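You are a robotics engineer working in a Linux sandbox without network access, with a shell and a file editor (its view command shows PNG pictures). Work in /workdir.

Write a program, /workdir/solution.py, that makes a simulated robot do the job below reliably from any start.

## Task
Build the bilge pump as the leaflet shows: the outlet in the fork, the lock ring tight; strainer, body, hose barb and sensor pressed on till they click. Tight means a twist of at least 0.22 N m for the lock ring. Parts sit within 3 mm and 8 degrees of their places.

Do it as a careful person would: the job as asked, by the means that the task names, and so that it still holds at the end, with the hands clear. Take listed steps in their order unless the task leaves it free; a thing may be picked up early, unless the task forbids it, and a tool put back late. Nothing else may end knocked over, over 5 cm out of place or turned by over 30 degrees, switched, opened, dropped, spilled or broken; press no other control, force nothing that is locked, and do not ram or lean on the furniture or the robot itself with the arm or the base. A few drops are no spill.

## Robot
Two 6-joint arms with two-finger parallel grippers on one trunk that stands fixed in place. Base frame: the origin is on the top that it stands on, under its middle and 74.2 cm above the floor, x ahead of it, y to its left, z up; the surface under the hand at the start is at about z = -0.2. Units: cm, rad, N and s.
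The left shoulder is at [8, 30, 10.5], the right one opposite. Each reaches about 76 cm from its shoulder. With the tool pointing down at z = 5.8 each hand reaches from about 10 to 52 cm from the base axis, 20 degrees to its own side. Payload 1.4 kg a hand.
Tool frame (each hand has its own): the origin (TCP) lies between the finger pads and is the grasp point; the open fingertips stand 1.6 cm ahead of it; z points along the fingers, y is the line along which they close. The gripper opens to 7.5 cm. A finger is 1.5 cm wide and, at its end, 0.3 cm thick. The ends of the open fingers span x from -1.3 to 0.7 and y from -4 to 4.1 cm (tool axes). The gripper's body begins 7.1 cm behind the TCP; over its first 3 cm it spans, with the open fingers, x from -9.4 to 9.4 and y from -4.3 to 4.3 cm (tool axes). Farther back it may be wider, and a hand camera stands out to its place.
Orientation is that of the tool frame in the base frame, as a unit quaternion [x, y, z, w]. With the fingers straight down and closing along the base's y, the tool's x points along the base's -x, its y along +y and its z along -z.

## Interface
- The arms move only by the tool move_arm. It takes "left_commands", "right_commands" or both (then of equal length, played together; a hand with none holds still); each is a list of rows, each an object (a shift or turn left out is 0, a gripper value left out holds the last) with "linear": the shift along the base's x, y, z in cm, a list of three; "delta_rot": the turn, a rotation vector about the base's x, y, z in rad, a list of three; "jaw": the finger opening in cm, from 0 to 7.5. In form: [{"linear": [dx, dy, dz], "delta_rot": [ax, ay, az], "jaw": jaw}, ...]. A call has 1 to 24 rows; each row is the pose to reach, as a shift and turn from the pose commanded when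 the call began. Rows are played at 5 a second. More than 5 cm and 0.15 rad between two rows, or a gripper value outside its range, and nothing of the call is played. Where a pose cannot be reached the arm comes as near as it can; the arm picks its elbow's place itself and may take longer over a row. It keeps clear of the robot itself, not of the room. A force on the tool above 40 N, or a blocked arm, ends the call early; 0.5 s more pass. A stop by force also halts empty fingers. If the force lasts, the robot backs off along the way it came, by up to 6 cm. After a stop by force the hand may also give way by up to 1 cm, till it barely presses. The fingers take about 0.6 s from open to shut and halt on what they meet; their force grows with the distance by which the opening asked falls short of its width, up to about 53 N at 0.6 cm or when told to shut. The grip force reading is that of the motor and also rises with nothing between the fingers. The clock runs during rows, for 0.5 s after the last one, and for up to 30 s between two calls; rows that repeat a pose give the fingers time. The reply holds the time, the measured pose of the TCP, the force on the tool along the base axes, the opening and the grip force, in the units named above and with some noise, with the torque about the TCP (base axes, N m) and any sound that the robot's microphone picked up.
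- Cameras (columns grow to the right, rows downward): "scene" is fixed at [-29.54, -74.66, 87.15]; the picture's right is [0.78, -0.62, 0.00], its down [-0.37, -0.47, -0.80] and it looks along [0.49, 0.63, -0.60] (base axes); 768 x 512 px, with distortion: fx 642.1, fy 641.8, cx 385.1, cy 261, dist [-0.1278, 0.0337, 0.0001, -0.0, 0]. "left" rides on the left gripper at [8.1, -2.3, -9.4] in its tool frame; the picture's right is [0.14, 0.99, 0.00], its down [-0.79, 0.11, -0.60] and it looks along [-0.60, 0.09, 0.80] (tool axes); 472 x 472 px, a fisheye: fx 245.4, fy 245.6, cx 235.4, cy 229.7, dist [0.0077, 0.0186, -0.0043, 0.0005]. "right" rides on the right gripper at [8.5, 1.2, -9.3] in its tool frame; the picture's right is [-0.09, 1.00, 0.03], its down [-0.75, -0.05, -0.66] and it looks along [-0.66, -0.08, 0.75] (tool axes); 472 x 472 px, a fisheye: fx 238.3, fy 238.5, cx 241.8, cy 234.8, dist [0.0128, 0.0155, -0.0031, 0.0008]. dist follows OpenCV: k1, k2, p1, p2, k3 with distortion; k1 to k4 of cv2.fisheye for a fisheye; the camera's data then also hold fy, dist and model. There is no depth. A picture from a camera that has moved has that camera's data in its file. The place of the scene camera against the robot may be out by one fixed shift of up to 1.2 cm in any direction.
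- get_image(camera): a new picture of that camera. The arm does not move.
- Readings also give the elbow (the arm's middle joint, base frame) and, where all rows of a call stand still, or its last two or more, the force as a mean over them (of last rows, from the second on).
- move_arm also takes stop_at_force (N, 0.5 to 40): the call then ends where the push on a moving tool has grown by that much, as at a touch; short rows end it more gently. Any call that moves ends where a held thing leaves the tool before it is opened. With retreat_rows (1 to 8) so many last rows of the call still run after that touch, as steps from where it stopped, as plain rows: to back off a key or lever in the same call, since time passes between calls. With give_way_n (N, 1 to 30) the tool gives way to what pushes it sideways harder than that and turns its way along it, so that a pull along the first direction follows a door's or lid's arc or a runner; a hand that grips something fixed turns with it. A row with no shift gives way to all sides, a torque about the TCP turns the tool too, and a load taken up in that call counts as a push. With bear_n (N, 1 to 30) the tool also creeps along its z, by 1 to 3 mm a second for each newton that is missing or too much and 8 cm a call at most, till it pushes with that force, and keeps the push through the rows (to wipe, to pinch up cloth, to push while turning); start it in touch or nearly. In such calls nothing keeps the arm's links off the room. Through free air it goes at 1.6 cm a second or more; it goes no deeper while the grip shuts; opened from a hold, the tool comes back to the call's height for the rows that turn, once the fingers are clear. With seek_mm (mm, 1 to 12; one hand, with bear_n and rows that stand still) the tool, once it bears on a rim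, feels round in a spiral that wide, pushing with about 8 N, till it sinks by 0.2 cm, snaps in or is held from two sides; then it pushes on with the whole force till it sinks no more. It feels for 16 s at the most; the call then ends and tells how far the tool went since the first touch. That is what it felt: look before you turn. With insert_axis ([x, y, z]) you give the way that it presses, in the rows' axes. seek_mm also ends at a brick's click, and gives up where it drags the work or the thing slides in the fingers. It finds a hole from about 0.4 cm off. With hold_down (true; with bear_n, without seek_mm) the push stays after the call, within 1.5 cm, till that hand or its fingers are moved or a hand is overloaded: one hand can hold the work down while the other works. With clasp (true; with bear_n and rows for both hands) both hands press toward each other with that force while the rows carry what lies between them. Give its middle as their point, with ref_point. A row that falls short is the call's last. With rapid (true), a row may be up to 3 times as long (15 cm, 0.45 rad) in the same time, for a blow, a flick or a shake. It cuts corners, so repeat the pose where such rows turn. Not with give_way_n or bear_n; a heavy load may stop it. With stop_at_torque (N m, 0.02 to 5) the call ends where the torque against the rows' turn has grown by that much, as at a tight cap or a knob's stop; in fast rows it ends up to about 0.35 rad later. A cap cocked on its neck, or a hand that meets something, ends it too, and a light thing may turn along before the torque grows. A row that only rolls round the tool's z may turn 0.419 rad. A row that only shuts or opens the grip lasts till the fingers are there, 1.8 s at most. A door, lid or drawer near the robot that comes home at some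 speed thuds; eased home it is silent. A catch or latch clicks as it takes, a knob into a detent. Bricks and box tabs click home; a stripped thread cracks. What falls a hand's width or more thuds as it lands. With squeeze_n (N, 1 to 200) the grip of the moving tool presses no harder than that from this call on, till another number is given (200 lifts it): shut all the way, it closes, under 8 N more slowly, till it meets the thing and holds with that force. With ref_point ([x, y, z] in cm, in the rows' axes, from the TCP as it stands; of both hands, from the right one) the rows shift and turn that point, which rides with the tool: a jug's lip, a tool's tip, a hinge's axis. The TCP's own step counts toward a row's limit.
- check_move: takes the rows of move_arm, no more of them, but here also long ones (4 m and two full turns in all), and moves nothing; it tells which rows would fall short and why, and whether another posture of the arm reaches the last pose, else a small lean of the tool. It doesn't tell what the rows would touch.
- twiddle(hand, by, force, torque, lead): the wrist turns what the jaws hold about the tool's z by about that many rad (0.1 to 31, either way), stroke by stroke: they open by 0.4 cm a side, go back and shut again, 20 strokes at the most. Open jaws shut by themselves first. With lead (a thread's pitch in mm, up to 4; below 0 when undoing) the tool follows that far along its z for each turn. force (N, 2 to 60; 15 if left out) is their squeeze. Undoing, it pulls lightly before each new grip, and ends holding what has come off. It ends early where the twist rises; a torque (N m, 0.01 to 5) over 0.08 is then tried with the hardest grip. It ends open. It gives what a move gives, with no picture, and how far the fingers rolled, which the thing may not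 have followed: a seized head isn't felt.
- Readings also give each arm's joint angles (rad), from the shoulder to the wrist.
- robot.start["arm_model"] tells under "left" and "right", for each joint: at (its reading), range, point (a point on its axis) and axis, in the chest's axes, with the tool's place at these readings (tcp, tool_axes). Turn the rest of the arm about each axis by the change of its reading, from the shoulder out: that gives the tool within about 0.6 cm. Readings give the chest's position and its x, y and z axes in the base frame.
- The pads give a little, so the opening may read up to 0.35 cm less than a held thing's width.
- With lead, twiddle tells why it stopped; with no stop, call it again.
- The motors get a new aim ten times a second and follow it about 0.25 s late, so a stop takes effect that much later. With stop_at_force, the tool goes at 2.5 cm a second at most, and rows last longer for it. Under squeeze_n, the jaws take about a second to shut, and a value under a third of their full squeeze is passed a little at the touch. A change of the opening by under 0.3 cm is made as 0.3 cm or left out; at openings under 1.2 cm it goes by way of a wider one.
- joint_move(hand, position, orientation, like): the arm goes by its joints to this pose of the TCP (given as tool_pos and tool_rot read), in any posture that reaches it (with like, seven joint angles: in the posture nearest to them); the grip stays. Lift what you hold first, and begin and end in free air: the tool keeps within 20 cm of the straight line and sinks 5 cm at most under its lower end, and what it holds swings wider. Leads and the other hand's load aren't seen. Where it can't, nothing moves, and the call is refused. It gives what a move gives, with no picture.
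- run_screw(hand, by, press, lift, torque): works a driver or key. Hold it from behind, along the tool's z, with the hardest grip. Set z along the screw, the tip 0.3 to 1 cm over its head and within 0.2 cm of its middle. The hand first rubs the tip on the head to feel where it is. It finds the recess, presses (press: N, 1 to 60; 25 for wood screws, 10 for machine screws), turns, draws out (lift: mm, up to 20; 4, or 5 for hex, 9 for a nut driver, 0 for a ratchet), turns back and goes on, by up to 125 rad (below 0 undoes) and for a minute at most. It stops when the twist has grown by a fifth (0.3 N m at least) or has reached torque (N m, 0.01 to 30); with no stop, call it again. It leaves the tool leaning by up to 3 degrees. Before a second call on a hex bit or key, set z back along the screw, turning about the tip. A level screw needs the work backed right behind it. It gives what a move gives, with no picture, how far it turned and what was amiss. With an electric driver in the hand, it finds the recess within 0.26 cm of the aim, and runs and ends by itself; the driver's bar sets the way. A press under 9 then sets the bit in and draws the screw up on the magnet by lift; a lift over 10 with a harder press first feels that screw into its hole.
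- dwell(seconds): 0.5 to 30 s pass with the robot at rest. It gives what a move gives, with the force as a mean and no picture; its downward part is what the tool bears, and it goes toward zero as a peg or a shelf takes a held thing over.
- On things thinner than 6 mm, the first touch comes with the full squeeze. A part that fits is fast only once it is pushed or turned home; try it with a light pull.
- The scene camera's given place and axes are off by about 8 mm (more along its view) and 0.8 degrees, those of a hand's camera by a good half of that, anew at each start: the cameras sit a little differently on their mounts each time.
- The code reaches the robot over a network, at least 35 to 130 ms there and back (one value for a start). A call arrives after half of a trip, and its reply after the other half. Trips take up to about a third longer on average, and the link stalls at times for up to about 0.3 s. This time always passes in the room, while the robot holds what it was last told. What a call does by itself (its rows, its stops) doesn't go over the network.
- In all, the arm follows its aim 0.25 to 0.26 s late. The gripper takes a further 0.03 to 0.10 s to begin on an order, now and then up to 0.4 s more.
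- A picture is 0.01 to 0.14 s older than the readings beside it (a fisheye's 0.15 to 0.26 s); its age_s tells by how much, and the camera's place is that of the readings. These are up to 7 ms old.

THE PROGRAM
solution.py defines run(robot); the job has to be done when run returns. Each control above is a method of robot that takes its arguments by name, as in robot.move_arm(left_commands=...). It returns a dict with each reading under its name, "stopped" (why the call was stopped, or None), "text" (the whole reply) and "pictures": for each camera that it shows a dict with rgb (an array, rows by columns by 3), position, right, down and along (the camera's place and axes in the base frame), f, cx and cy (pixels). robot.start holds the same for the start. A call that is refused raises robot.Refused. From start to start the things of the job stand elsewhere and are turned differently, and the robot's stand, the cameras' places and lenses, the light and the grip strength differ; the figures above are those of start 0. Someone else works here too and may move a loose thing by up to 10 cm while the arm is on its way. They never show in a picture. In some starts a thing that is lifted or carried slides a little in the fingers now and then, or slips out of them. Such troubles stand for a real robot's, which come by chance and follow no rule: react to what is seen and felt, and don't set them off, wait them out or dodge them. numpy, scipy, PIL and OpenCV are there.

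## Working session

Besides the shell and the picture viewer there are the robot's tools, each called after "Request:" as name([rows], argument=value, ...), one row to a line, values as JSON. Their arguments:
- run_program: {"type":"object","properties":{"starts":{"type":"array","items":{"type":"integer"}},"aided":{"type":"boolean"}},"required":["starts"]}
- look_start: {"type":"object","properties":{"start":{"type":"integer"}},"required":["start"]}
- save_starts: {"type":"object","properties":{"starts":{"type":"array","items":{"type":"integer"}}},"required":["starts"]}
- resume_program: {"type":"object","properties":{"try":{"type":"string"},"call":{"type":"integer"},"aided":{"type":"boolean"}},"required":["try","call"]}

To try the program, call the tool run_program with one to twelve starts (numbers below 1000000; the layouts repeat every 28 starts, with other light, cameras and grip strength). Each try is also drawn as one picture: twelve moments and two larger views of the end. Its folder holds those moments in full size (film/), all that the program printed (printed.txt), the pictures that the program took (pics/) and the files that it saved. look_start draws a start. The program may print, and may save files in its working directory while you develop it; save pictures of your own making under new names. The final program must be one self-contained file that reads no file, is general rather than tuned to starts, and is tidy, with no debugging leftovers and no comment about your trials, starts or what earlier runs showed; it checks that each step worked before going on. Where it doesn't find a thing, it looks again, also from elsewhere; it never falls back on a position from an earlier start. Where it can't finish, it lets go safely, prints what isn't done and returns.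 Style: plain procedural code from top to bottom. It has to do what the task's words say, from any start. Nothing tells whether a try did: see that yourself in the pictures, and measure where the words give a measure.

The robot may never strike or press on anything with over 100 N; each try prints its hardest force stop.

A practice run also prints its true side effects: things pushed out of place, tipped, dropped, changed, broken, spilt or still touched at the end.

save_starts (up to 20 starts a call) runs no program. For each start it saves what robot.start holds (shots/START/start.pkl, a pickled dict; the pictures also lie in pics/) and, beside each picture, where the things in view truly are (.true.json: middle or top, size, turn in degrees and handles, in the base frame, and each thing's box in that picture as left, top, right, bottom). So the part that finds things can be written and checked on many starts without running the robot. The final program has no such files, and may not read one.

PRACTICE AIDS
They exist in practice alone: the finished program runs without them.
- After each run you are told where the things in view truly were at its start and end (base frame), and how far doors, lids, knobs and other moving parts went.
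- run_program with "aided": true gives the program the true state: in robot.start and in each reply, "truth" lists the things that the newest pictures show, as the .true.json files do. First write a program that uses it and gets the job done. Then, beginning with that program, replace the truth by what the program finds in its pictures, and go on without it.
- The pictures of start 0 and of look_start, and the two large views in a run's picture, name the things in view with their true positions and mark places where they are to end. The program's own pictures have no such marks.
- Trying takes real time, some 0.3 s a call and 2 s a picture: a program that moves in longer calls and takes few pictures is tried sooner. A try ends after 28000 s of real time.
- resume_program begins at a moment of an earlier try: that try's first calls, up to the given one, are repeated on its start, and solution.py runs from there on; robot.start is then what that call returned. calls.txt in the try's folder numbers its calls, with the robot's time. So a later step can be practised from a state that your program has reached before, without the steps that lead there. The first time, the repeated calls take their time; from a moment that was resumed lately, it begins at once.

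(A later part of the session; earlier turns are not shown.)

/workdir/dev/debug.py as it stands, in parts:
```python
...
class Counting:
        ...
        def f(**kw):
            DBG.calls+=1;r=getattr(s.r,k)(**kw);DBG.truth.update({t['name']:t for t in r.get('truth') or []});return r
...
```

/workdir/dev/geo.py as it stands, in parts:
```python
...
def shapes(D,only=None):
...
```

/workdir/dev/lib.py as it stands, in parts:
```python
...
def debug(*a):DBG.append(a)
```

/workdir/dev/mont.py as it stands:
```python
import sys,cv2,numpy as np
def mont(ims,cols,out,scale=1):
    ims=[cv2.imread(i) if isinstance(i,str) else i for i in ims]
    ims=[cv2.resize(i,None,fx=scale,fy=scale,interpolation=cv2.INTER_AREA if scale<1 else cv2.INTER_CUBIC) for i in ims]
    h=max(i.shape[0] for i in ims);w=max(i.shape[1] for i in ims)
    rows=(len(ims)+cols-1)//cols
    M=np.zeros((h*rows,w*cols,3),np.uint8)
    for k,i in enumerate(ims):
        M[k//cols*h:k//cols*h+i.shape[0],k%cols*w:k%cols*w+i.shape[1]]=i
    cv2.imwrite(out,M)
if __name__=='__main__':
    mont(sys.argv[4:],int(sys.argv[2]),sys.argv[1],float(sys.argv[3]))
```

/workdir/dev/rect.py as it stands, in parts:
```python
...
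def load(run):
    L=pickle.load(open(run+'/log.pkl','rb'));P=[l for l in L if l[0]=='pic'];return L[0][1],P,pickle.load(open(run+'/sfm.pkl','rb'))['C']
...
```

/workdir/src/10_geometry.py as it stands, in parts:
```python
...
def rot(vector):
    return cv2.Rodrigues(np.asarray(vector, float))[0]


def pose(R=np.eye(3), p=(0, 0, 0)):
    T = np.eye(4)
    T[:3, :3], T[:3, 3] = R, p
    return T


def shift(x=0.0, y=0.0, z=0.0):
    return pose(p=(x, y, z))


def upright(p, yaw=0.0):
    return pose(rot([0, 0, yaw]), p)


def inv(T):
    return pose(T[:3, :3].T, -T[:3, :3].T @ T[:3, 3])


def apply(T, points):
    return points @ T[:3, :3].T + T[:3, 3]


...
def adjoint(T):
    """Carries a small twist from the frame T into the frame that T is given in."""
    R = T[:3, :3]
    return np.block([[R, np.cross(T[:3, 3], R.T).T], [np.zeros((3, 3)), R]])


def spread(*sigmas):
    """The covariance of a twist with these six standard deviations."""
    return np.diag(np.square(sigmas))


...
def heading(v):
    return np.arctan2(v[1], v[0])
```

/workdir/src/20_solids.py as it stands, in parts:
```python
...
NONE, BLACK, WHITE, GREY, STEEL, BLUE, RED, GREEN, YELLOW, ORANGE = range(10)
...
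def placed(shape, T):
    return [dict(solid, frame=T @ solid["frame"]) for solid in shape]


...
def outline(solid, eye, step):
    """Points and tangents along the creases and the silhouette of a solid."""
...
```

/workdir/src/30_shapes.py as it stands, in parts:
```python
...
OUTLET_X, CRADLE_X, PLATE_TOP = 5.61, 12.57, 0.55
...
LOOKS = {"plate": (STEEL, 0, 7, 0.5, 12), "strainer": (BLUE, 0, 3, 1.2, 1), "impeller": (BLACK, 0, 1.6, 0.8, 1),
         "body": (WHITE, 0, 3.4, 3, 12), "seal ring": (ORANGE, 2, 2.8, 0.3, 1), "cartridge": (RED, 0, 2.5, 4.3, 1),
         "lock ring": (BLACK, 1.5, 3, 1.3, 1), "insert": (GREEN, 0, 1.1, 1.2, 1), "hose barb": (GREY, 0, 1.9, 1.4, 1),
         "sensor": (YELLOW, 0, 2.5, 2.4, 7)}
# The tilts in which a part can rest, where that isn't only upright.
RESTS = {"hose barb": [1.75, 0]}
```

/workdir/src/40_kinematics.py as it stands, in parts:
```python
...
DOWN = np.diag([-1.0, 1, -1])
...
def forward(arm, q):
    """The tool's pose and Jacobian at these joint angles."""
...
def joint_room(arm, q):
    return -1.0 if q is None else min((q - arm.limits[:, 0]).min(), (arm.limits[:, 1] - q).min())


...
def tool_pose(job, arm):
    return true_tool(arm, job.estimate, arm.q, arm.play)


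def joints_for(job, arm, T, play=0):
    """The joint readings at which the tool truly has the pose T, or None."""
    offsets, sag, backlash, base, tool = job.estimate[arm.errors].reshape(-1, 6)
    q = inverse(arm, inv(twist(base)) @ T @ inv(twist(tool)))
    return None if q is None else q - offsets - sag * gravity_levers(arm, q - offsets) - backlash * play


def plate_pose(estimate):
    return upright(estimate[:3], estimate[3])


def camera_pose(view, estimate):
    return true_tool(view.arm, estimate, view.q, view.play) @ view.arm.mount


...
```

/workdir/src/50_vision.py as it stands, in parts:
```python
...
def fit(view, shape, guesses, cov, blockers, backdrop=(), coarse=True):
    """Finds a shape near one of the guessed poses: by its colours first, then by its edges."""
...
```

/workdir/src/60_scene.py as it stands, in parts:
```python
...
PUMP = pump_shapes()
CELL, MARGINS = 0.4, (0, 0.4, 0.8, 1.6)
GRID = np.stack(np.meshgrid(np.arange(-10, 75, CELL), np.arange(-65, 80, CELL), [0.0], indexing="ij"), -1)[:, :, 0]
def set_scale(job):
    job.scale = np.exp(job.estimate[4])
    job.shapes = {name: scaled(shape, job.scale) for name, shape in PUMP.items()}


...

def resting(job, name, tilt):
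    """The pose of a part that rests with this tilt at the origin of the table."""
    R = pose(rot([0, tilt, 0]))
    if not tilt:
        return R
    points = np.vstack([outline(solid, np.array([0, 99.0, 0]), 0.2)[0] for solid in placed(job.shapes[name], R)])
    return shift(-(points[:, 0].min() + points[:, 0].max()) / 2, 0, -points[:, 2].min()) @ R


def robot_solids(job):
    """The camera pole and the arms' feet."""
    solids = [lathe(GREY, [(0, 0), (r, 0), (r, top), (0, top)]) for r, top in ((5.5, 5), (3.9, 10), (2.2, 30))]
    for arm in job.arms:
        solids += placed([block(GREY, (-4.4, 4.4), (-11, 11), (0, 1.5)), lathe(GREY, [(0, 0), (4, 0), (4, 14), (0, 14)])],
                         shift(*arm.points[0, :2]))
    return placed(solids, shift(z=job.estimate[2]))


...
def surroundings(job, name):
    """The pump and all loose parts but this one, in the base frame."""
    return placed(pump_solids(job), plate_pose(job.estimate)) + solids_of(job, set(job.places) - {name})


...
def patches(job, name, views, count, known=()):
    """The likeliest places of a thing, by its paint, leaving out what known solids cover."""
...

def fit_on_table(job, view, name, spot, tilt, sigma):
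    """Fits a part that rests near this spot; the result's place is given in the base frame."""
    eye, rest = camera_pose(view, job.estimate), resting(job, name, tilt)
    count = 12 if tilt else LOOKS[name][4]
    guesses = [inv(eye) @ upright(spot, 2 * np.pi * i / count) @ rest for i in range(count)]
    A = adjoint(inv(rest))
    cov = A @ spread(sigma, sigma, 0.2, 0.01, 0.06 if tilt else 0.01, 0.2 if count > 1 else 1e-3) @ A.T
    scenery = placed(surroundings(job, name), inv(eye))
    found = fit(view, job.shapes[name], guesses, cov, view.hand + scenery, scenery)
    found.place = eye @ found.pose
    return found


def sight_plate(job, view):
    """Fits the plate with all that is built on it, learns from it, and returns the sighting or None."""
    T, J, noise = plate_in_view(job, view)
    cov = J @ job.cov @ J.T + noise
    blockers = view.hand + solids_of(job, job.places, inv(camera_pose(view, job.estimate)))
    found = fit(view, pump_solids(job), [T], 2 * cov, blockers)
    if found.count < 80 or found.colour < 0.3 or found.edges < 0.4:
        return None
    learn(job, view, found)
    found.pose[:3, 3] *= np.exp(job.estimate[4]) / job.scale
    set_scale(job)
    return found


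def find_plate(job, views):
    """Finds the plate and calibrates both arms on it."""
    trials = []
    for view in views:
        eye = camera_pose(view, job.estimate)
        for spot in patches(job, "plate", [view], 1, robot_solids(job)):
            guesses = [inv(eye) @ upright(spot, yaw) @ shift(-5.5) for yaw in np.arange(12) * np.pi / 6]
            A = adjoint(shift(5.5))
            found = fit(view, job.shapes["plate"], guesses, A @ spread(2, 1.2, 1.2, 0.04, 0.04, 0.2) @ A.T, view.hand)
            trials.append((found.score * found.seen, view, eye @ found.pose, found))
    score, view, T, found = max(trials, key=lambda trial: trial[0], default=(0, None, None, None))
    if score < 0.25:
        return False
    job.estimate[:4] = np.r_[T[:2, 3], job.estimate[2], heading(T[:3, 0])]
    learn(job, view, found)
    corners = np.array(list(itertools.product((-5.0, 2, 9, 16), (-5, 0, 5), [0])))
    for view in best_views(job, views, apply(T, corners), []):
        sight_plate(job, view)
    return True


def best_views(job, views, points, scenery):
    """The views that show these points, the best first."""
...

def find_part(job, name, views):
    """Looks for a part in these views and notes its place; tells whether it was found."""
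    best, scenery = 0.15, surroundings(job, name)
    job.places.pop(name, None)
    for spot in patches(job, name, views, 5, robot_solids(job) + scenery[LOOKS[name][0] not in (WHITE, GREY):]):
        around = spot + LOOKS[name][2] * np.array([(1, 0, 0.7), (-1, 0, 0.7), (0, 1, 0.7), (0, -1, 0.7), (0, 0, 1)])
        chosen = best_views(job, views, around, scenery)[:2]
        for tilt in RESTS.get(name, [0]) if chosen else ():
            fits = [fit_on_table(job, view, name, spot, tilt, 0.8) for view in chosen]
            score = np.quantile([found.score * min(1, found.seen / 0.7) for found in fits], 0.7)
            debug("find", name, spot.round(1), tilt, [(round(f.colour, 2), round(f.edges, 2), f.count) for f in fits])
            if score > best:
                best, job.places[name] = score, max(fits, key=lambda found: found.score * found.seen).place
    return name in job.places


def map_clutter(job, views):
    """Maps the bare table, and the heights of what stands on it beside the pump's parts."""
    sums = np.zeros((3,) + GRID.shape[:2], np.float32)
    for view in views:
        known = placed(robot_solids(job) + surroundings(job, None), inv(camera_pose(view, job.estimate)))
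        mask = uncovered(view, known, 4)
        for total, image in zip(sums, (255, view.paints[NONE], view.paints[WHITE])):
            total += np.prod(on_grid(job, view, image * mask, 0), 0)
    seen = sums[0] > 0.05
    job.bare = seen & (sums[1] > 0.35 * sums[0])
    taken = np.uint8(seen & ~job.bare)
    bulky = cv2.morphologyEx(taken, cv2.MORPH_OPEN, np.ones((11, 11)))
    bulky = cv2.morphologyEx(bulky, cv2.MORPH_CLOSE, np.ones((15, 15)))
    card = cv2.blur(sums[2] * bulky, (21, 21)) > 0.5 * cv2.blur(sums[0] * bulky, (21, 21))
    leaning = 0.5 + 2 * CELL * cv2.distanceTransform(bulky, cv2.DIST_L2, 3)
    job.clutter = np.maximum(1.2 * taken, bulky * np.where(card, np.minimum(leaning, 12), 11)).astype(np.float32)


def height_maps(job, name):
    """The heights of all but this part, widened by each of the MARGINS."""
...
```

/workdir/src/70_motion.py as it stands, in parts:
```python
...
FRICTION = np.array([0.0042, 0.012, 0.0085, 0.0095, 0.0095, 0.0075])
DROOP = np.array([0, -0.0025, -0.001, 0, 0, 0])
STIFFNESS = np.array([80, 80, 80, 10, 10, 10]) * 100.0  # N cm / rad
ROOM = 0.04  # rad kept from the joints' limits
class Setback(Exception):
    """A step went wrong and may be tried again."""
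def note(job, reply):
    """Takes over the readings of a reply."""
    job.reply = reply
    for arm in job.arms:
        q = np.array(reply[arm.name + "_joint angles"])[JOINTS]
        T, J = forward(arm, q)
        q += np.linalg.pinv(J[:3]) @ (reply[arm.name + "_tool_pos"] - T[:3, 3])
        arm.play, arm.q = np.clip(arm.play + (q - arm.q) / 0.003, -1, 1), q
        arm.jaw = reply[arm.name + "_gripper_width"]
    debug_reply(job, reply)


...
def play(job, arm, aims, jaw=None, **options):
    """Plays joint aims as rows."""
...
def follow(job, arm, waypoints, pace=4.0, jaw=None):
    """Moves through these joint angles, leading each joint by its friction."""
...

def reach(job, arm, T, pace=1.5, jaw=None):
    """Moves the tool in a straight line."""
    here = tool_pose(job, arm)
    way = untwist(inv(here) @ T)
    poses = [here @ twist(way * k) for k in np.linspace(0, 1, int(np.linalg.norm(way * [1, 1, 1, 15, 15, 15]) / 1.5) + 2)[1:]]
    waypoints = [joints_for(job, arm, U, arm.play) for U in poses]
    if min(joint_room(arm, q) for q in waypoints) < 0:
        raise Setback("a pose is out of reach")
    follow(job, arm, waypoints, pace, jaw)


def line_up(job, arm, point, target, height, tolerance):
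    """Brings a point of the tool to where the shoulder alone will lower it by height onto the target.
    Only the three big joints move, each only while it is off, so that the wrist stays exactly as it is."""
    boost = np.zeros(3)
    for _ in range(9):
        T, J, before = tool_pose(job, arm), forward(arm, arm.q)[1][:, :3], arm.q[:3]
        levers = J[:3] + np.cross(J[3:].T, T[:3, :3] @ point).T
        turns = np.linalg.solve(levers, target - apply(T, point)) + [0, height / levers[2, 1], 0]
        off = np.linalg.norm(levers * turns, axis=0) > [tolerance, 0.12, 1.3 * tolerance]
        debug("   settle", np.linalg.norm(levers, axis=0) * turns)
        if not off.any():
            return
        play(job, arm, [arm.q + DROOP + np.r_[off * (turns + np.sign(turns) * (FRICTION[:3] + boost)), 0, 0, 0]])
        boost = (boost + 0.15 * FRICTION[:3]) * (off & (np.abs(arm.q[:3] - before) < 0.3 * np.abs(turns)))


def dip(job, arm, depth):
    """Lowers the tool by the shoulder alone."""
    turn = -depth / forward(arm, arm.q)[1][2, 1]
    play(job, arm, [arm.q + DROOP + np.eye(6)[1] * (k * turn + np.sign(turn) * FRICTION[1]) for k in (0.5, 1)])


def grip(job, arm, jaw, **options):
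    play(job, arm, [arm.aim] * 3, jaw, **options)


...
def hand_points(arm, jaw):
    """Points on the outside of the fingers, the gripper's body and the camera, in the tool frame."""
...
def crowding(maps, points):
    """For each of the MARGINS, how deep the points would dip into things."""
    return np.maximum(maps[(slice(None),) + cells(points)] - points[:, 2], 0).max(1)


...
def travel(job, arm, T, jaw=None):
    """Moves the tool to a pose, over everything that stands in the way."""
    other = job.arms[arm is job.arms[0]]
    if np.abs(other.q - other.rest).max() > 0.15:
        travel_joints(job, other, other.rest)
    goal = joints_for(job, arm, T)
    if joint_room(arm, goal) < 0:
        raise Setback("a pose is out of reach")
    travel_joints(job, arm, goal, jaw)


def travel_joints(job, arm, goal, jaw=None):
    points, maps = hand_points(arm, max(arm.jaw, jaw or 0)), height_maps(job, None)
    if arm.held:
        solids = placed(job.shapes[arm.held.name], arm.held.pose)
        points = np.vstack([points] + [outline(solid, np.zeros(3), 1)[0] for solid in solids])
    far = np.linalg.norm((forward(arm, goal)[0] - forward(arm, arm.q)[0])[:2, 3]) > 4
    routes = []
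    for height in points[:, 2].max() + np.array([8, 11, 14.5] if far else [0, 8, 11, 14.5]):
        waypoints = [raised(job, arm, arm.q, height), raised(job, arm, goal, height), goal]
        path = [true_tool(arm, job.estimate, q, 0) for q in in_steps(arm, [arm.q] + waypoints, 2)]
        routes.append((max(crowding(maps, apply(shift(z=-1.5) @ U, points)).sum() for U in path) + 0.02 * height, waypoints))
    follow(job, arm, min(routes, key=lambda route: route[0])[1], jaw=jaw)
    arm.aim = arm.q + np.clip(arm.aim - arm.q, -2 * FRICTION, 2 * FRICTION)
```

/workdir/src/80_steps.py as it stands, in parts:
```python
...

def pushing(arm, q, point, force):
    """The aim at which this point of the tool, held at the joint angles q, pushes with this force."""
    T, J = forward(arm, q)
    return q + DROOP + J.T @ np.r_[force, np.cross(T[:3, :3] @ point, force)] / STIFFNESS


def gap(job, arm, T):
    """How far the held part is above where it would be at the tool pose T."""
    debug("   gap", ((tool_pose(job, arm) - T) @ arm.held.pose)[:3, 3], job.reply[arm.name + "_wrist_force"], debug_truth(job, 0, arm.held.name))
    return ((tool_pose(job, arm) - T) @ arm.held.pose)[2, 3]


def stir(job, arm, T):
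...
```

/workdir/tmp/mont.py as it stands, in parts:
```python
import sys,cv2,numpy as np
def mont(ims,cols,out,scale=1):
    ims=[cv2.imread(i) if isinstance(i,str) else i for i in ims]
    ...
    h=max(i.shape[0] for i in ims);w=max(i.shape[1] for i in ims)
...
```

```bash
cd /workdir
python3 - <<'E'
p='src/30_shapes.py';s=open(p).read()
i=s.index('# The tilts in which')
s=s[:i]+'''# The other ways than upright in which a part can rest: its tilt, and its turn about its own axis.
RESTS = {"strainer": [(3.14, 0), (1.57, 0)], "impeller": [(2.1, 0)], "body": [(1.57, 1.32), (1.57, -1.32)],
         "seal ring": [], "cartridge": [(1.75, 0)], "lock ring": [(3.14, 0), (1.57, 0)], "insert": [(1.03, 0), (2.12, 0)],
         "hose barb": [(1.78, 0)], "sensor": [(1.57, 0), (1.57, 1.57), (3.14, 0)]}


'''
open(p,'w').write(s)

p='src/60_scene.py';s=open(p).read()
i=s.index('def resting(');j=s.index('def robot_solids')
s=s[:i]+'''def corners(job, name, T):
    """Points along the edges of a part at the pose T."""
    return apply(T, job.scale * EDGE_POINTS[name])


def middle(job, name, T):
    return apply(T, job.shapes[name][0]["middle"])


def tilt_of(T):
    return np.arccos(np.clip(T[2, 2], -1, 1))


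def resting(job, name, spot, yaw, tilt=0.0, turn=0.0):
    """The pose of a part that stands on a spot with this heading and tilt."""
    T = pose(rot([0, 0, yaw]) @ rot([0, tilt, 0]) @ rot([0, 0, turn]))
    return shift(*(spot - np.r_[middle(job, name, T)[:2], corners(job, name, T)[:, 2].min()])) @ T


'''+s[j:]
s=s.replace('''CELL, MARGINS =''','''EDGE_POINTS = {name: np.vstack([outline(solid, np.array([0, 99.0, 0]), 0.3)[0] for solid in shape])
               for name, shape in PUMP.items()}
CELL, MARGINS =''')
i=s.index('def fit_on_table(');j=s.index('def sight_plate')
s=s[:i]+'''def fit_loose(job, view, name, guesses, sigma, wobble=0.01):
    """Fits a loose part near one of the guessed places; the result's place is given in the base frame."""
    eye, tipped = camera_pose(view, job.estimate), tilt_of(guesses[0]) > 0.7
    A = adjoint(inv(guesses[0]) @ shift(*middle(job, name, guesses[0])))
    tilt, yaw = max(wobble, 0.04 * tipped), 0.2 if tipped or LOOKS[name][4] > 1 else 1e-3
    scenery = placed(surroundings(job, name), inv(eye))
    found = fit(view, job.shapes[name], [inv(eye) @ guess for guess in guesses],
                A @ spread(sigma, sigma, 0.17 + 3 * wobble, tilt, tilt, yaw) @ A.T, view.hand + scenery, scenery)
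    found.place = eye @ found.pose
    return found


'''+s[j:]
s=s.replace('''    corners = np.array(list(itertools.product((-5.0, 2, 9, 16), (-5, 0, 5), [0])))
    for view in best_views(job, views, apply(T, corners), []):''','''    points = np.array(list(itertools.product((-5.0, 2, 9, 16), (-5, 0, 5), [0])))
    for view in best_views(job, views, apply(T, points), []):''')
i=s.index('def find_part(');j=s.index('def map_clutter')
s=s[:i]+'''def find_part(job, name, views, least=0.15, wobble=0.01):
    """Looks for a part in these views and notes its place; tells whether it was found."""
    best, scenery = least, surroundings(job, name)
    job.places.pop(name, None)
    spots = patches(job, name, views, 5, robot_solids(job) + scenery[LOOKS[name][0] not in (WHITE, GREY):])
    for rank, spot in enumerate(spots):
        around = spot + LOOKS[name][2] * np.array([(1, 0, 0.7), (-1, 0, 0.7), (0, 1, 0.7), (0, -1, 0.7), (0, 0, 1)])
        chosen = best_views(job, views, around, scenery)[:2]
        for tilt, turn in [(0, 0)] + RESTS[name] if chosen and (rank < 2 or best < 0.4) else ():
            count = 12 if 0 < tilt < 3 else LOOKS[name][4]
            guesses = [resting(job, name, spot, 2 * np.pi * i / count, tilt, turn) for i in range(count)]
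            fits = [fit_loose(job, view, name, guesses, 0.8, wobble) for view in chosen]
            odds = 0.85 if tilt and name != "hose barb" else 1
            score = odds * np.quantile([found.score * min(1, found.seen / 0.7) for found in fits], 0.7)
            debug("find", name, spot.round(1), tilt, score, [(round(f.colour, 2), round(f.edges, 2), f.count) for f in fits])
            if score > best:
                best, job.places[name] = score, max(fits, key=lambda found: found.score * found.seen).place
    return name in job.places


'''+s[j:]
s=s.replace('''    job.bare = seen & (sums[1] > 0.35 * sums[0])
    taken = np.uint8(seen & ~job.bare)
''','''    bare = seen & (sums[1] > 0.35 * sums[0])
    taken = np.uint8(seen & ~bare)
    job.bare = cv2.morphologyEx(np.uint8(bare), cv2.MORPH_CLOSE, np.ones((25, 25))) > taken
''')
open(p,'w').write(s)

p='src/70_motion.py';s=open(p).read()
s=s.replace('''    job.reply = reply
''','''    job.reply = reply
    job.clicks += "snap" in str(reply.get("heard")) or "click" in str(reply.get("heard"))
''')
i=s.index('    boost = np.zeros(3)');j=s.index('def dip(')
s=s[:i]+'''    ways = np.zeros(3)
    for _ in range(7):
        T, J = tool_pose(job, arm), forward(arm, arm.q)[1][:, :3]
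        levers = J[:3] + np.cross(J[3:].T, T[:3, :3] @ point).T
        turns = np.linalg.solve(levers, target - apply(T, point)) + [0, height / levers[2, 1], 0]
        last, ways = ways, np.sign(turns) * (np.linalg.norm(levers * turns, axis=0) > [tolerance, 0.12, 1.3 * tolerance])
        debug("   settle", np.linalg.norm(levers, axis=0) * turns)
        if not ways.any():
            return
        leads = np.where(ways == last, (arm.aim - arm.q - DROOP)[:3], ways * FRICTION[:3])
        play(job, arm, [arm.q + DROOP + np.r_[np.abs(ways) * (turns + np.clip(leads, -0.02, 0.02)), 0, 0, 0]])


'''+s[j:]
s=s.replace('''    arm.aim = arm.q + np.clip(arm.aim - arm.q, -2 * FRICTION, 2 * FRICTION)
''','')
s=s.replace('''        solids = placed(job.shapes[arm.held.name], arm.held.pose)
        points = np.vstack([points] + [outline(solid, np.zeros(3), 1)[0] for solid in solids])
''','''        points = np.vstack([points, corners(job, arm.held.name, arm.held.pose)])
''')
s=s.replace("np.linalg.norm(way * [1, 1, 1, 15, 15, 15]) / 1.5","np.linalg.norm(way * [1, 1, 1, 11.3, 11.3, 11.3]) / 1.5")
s=s.replace('''def grip(job, arm, jaw, **options):
    play(job, arm, [arm.aim] * 3, jaw, **options)''','''def pushing(arm, q, point, force):
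    """The aim at which this point of the tool, held at the joint angles q, pushes with this force."""
    T, J = forward(arm, q)
    return q + DROOP + J.T @ np.r_[force, np.cross(T[:3, :3] @ point, force)] / STIFFNESS


def relax(job, arm):
    play(job, arm, [arm.q + DROOP])


def grip(job, arm, jaw, squeeze=200):
    play(job, arm, [arm.aim] * 2, jaw, squeeze_n=squeeze)''')
s=s.replace('''def reach(job, arm, T, pace=1.5, jaw=None):''','''def posture(job, arm, T):
    q = joints_for(job, arm, T, arm.play)
    if joint_room(arm, q) < 0:
        raise Setback("a pose is out of reach")
    return q


def reach(job, arm, T, pace=1.6, jaw=None):''')
s=s.replace('''    waypoints = [joints_for(job, arm, U, arm.play) for U in poses]
    if min(joint_room(arm, q) for q in waypoints) < 0:
        raise Setback("a pose is out of reach")
    follow(job, arm, waypoints, pace, jaw)''','''    follow(job, arm, [posture(job, arm, U) for U in poses], pace, jaw)''')
s=s.replace('''    goal = joints_for(job, arm, T)
    if joint_room(arm, goal) < 0:
        raise Setback("a pose is out of reach")
    travel_joints(job, arm, goal, jaw)''','''    travel_joints(job, arm, posture(job, arm, T), jaw)''')
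open(p,'w').write(s)
E
cat > src/75_planning.py <<'E'
# ---------------------------------------------------------------- choosing grasps and ways

def part(seat, entry, catch, grips, turns=24, push=None, lean=0.55, wall=0, squeeze=200):
    return SimpleNamespace(seat=seat, entry=entry, catch=catch, grips=grips, turns=turns, push=push, lean=lean,
                           wall=wall, squeeze=squeeze)


# The parts in the leaflet's order. seat: x and z of its place on the plate; entry: how far above
# that it meets what it goes on; catch: how far above that it stops without a push or a turn;
# grips: height on the part, how far the fingertips reach past that, width there, and the headings
# of the line between the fingers; turns: the number of headings in which it fits; lean: the most
# that the hand may lean; wall: the radius of a ring that is taken by its wall.
ROUND = np.arange(24) * np.pi / 12
PARTS = {
    "strainer": part((0, 0.6), 0.33, 0.08, [(1.15, 0.7, 6.0, ROUND)], push="click"),
    "impeller": part((0, 1.4), 1.8, 1.35, [(1.95, 0.65, 1.34, ROUND)], push="tight"),
    "body": part((0, 1.4), 1.0, 0.12, [(4.5, 1.0, 5.2, ROUND[abs(np.sin(ROUND)) > 0.45]), (5.0, 0.7, 5.2, ROUND)],
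                 turns=1, push="click"),
    "seal ring": part((0, 7.0), 0.4, 0.3, [(0.33, 0.15, 0.45, ROUND)], lean=0.4, wall=2.42),
    "cartridge": part((0, 5.6), 1.8, 0.05, [(4.2, 1.0, 3.93, ROUND)]),
    "lock ring": part((0, 6.3), 5.7, 0.52, [(1.15, 0.7, 5.95, ROUND)]),
    "insert": part((OUTLET_X, 5.45), 0.8, 0.05, [(1.72, 0.42, 1.17, ROUND)], lean=0.4, squeeze=6),
    "hose barb": part((OUTLET_X, 5.2), 2.6, 0.15, [(3.1, 0.6, 2.05, ROUND), (0.9, 0.6, 3.19, ROUND)], push="click"),
    "sensor": part((CRADLE_X, 0.6), 0.8, 0.12, [(2.6, 1.0, 3.18, ROUND[::12]), (2.6, 1.0, 5.18, ROUND[6::12])],
                   turns=2, push="click")}
SLACK = 1.6  # cm by which the fingers open wider than a part
NO_WAY = SimpleNamespace(cost=np.inf, grasp=None, goal=None, rest=None)


def seat_pose(job, name):
    x, z = PARTS[name].seat
    return shift(x * job.scale, 0, z * job.scale)


def pose_cost(job, arm, T, jaw, maps, rise):
    """How awkward a tool pose is that must be reached from rise cm above; infinite if it can't be."""
    if np.linalg.norm((T[:3, 3] - arm.points[0])[:2]) > 62:
        return np.inf
    cost = crowding(maps, apply(T, hand_points(arm, jaw))) @ [20, 4, 1, 0.15]
    cost += sum(4 * np.exp(-np.square((T - U) * [3, 3, 3, 0.3]).sum()) for U in job.mishaps)
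    if cost > 12:
        return np.inf
    for height in (rise, 0):
        q = joints_for(job, arm, shift(z=height) @ T)
        if joint_room(arm, q) < ROOM or q[2] < 0.35:
            return np.inf
        cost += 0.03 / joint_room(arm, q) + 0.08 * q[5] ** 2 + 2 * max(0.8 - q[2], 0)
    return cost


def fingers_fit(job, name, hold, width, jaw):
    """Whether the fingers can close on a part without meeting another piece of it first."""
    x, y, z = corners(job, name, inv(hold)).T
    swept = (np.abs(y) > width / 2 + 0.3) & (np.abs(y) < jaw / 2 + 0.75 - 0.3 * z)
    return not (swept & (z < 1.55) & (x < 0.75) & (x > 0.87 * z - 1.95)).any()


def grasps(job, name, place, maps):
    """All ways to take a part from this place, the best first."""
    found, wall = [], PARTS[name].wall * job.scale
    leans = [lean for lean in (0, 0.18, 0.36, 0.54, -0.18, -0.36) if abs(lean) < PARTS[name].lean]
    if tilt_of(place) > 0.7:
        leans = (0, 0.3, -0.3, 0.55, -0.55, 0.66, -0.66, 0.76, -0.76)
    for rank, (height, depth, width, yaws) in enumerate(PARTS[name].grips):
        width, jaw = width * job.scale, min(width * job.scale + SLACK, 7.5)
        for yaw, side in itertools.product(yaws, {-wall, wall}):
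            across = np.array([np.cos(yaw), np.sin(yaw), 0])
            pinch, across = side * across + [0, 0, height * job.scale], place[:3, :3] @ across
            for lean in leans if abs(across[2]) < 0.14 else ():
                T = (upright(apply(place, pinch), heading(across) - np.pi / 2) @ pose(rot([0, -lean, 0]) @ DOWN)
                     @ shift(-0.05, 0, depth - 1.5 - 0.4 * abs(lean)))
                for arm in job.arms if fingers_fit(job, name, inv(place) @ T, width, jaw) else ():
                    cost = pose_cost(job, arm, T, jaw, maps, 4.5) + 3 * lean ** 2 + 0.6 * abs(lean) + rank
                    if cost < np.inf:
                        found.append(SimpleNamespace(arm=arm, hold=inv(place) @ T, pinch=pinch, width=width, jaw=jaw, cost=cost))
    return sorted(found, key=lambda grasp: grasp.cost)


def best_carry(job, options, goals, maps, rise, limit=np.inf):
    """The cheapest pair of one of the grasps and one of the goals, which are pairs of a pose and its cost."""
    best = NO_WAY
    for grasp in options:
        for goal, extra in goals if grasp.cost < min(best.cost - 0.3, limit) else ():
            if (goal @ grasp.hold)[2, 2] < -0.55:
                cost = grasp.cost + extra + pose_cost(job, grasp.arm, goal @ grasp.hold, grasp.jaw - 0.5, maps, rise)
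                if cost < best.cost:
                    best = SimpleNamespace(cost=cost, grasp=grasp, goal=goal, rest=None)
    return best


def carry_to_seat(job, name, place, maps):
    """The best carry from this place to the seat. Where there is none, the cost tells how far off one is."""
    options, turns = grasps(job, name, place, maps), PARTS[name].turns
    seat = plate_pose(job.estimate) @ seat_pose(job, name)
    goals = [(seat @ upright((0, 0, 0), 2 * np.pi * i / turns), 0) for i in range(turns) if tilt_of(place) < 0.7]
    carry = best_carry(job, options[:60], goals, maps, PARTS[name].entry + 1.2)
    if carry.grasp:
        return carry
    cost = min((grasp.cost + 30 * (4 - tilt_of(grasp.hold)) for grasp in options), default=np.inf)
    return SimpleNamespace(cost=cost, grasp=None, goal=None, rest=None)


def free_spots(job, maps):
    """Roomy spots on the table: in reach of each arm, and of both."""
    room = CELL * cv2.distanceTransform(np.uint8(job.bare & (maps[0] < job.estimate[2] + 0.3)), cv2.DIST_L2, 5)
    reaches = np.array([np.linalg.norm(GRID[..., :2] - arm.points[0, :2], axis=2) for arm in job.arms])
    spots = []
    for reach_ in (reaches[:1], reaches[1:], reaches) * 2:
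        merit = (np.minimum(room, 8) - 0.3 * np.maximum(reach_.max(0) - 29, 0) - 0.6 * np.maximum(23 - reach_.min(0), 0)
                 - 0.04 * np.linalg.norm(GRID[..., :2] - job.estimate[:2], axis=2))
        merit[(room < 3.5) | (GRID[..., 0] < 12)] = -99
        for spot in spots:
            merit[np.linalg.norm(GRID[..., :2] - spot[:2], axis=2) < 7] = -99
        if merit.max() > 0:
            spots.append(GRID.reshape(-1, 3)[merit.argmax()] + [0, 0, job.estimate[2]])
    return spots


def carries_to_table(job, name, options, maps, tilt=0.0, turn=0.0):
    """The best carries that leave a part resting in this way on a free spot. It may be let go a little askew."""
    carries = []
    askew = (0, 0.15, 0.3, 0.42) if not tilt and any(tilt_of(grasp.hold) < 2.5 for grasp in options) else (0,)
    for spot, yaws in itertools.product(free_spots(job, maps), ROUND[::2, None] if tilt else [ROUND[::2]]):
        goals = [resting(job, name, spot, yaw, tilt + extra, turn) for yaw in yaws for extra in askew]
        costs = [crowding(maps, corners(job, name, shift(z=0.2) @ goal)) @ [20, 20, 5, 1] + 12 * (tilt_of(goal) - tilt) ** 2
                 for goal in goals]
        carry = best_carry(job, options[:40], [pair for pair in zip(goals, costs) if pair[1] < 5], maps, 3)
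        if carry.grasp:
            carry.rest = resting(job, name, spot, heading(carry.goal[:3, 0]) - turn) if not tilt else carry.goal
            carries.append(carry)
    return sorted(carries, key=lambda carry: carry.cost)


def next_carry(job, name):
    """Where to take a part next: to its seat, or to a spot from which that is easier."""
    maps, place = height_maps(job, name), job.places[name]
    best = carry_to_seat(job, name, place, maps)
    least, options = best.cost - 4, grasps(job, name, place, maps) if best.cost > 6 else []
    turn = -heading(-place[2]) if tilt_of(place) > 0.7 else 0
    for rest in [(0, turn)] + [rest for rest in RESTS[name] if rest[0] < tilt_of(place) + 0.3]:
        for carry in carries_to_table(job, name, options, maps, *rest) if options and (least > 25 or not rest[0]) else ():
            if carry.cost < least - 0.5:
                cost = carry.cost + carry_to_seat(job, name, carry.rest, maps).cost
                if cost < least:
                    least, best = cost, carry
    return best


E
cat > dev/t2.py <<'E'
exec(open('dev/lib.py').read())
np.set_printoptions(legacy='1.25',precision=1)
for s in sys.argv[1:]:
    job=pickle.load(open(s if '/' in s else f'tmp/job{s}.pkl','rb'))
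    if '/' in s:job=SimpleNamespace(**job[0])
    job.mishaps=[];set_scale(job);out=[]
    for name in PARTS:
        o=name[:4]
        for k in range(4):
            if name not in job.places:break
            t=time.time();c=next_carry(job,name);t=time.time()-t
            if not c.grasp:o+=' FAIL%s'%job.places[name][:2,3];break
            o+=' %s%.1f'%(c.grasp.arm.name[0],c.cost)+('(%.0fs)'%t if t>2 else '')
            if c.rest is None:break
            o+='>%s/%.2f'%(c.rest[:2,3].round(),tilt_of(c.goal));job.places[name]=c.rest
        job.places.pop(name,0);job.built[name]=seat_pose(job,name);out.append(o)
    print(s,' | '.join(out))
E
OMP_NUM_THREADS=1 python3 dev/t2.py 0 1 2 3 4 5 > tmp/o1 2>&1 & OMP_NUM_THREADS=1 python3 dev/t2.py 6 7 8 9 10 11 > tmp/o2 2>&1; wait; cat tmp/o1 tmp/o2
```

```text
0 stra l0.5 | impe l0.3 | body l0.7 | seal l0.7 | cart l0.6 | lock l0.8 | inse l0.4 | hose r3.0>[14.  3.]/0.30 l0.6 | sens r0.7
1 stra r0.3 | impe l0.3 | body l0.8 | seal r0.9 | cart l0.5 | lock l0.9 | inse l0.5 | hose r3.0>[30. 27.]/0.15 l0.5 | sens l1.0
2 stra l0.4 | impe l0.4 | body r0.8 | seal r0.8 | cart r0.6 | lock l0.8 | inse r0.7 | hose r0.9>[22. 10.]/1.78 l2.7(3s)>[23. 12.]/0.15 l0.7 | sens r0.6
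3 stra l0.5 | impe l0.3 | body l0.5 | seal l0.6 | cart r0.6 | lock l0.7 | inse r0.7 | hose r0.4>[ 11. -10.]/1.78 r2.3>[28. 15.]/0.15 l0.5 | sens r0.4
4 stra r0.5 | impe l0.4 | body r0.6 | seal r1.2 | cart r0.5 | lock r1.0 | inse r0.7 | hose r1.5>[12. -5.]/1.78 l2.3(3s)>[12.  9.]/0.15 r0.8 | sens r0.4
5 stra r0.8 | impe l0.8 | body l0.5 | seal l0.8 | cart l0.4 | lock l1.5 | inse l0.6 | hose r2.8>[12. -8.]/0.30 l0.5 | sens l0.4
6 stra r0.4 | impe r1.0 | body l0.4 | seal l0.9 | cart r0.5 | lock l0.9 | inse r0.6 | hose l2.1>[30. 25.]/0.15 l0.6 | sens r0.7
7 stra l0.3 | impe l0.3 | body l0.4 | seal r1.0 | cart r0.8 | lock r1.1 | inse l0.5 | hose r2.8>[ 37. -23.]/0.30 r0.7 | sens r0.7
8 stra r0.8 | impe l0.6 | body l0.9 | seal l0.9 | cart l0.5 | lock l1.0 | inse r0.8 | hose FAIL[45.5  6.9] | sens r0.4
9 stra l0.3 | impe l0.3 | body l0.7 | seal l1.0 | cart r1.1 | lock l1.5 | inse r0.7 | hose r2.7>[33. 25.]/0.30 l0.5 | sens l0.8
10 stra r0.5 | impe l0.3 | body l0.4 | seal l0.8 | cart l0.4 | lock l0.7 | inse r0.8 | hose r3.0>[12.  4.]/0.30 l0.5 | sens r0.4
11 stra l0.4 | impe l0.5 | body l0.4 | seal l0.7 | cart l0.4 | lock l1.0 | inse l0.7 | hose l3.0(2s)>[14. -2.]/0.15 l0.6 | sens l0.6
```

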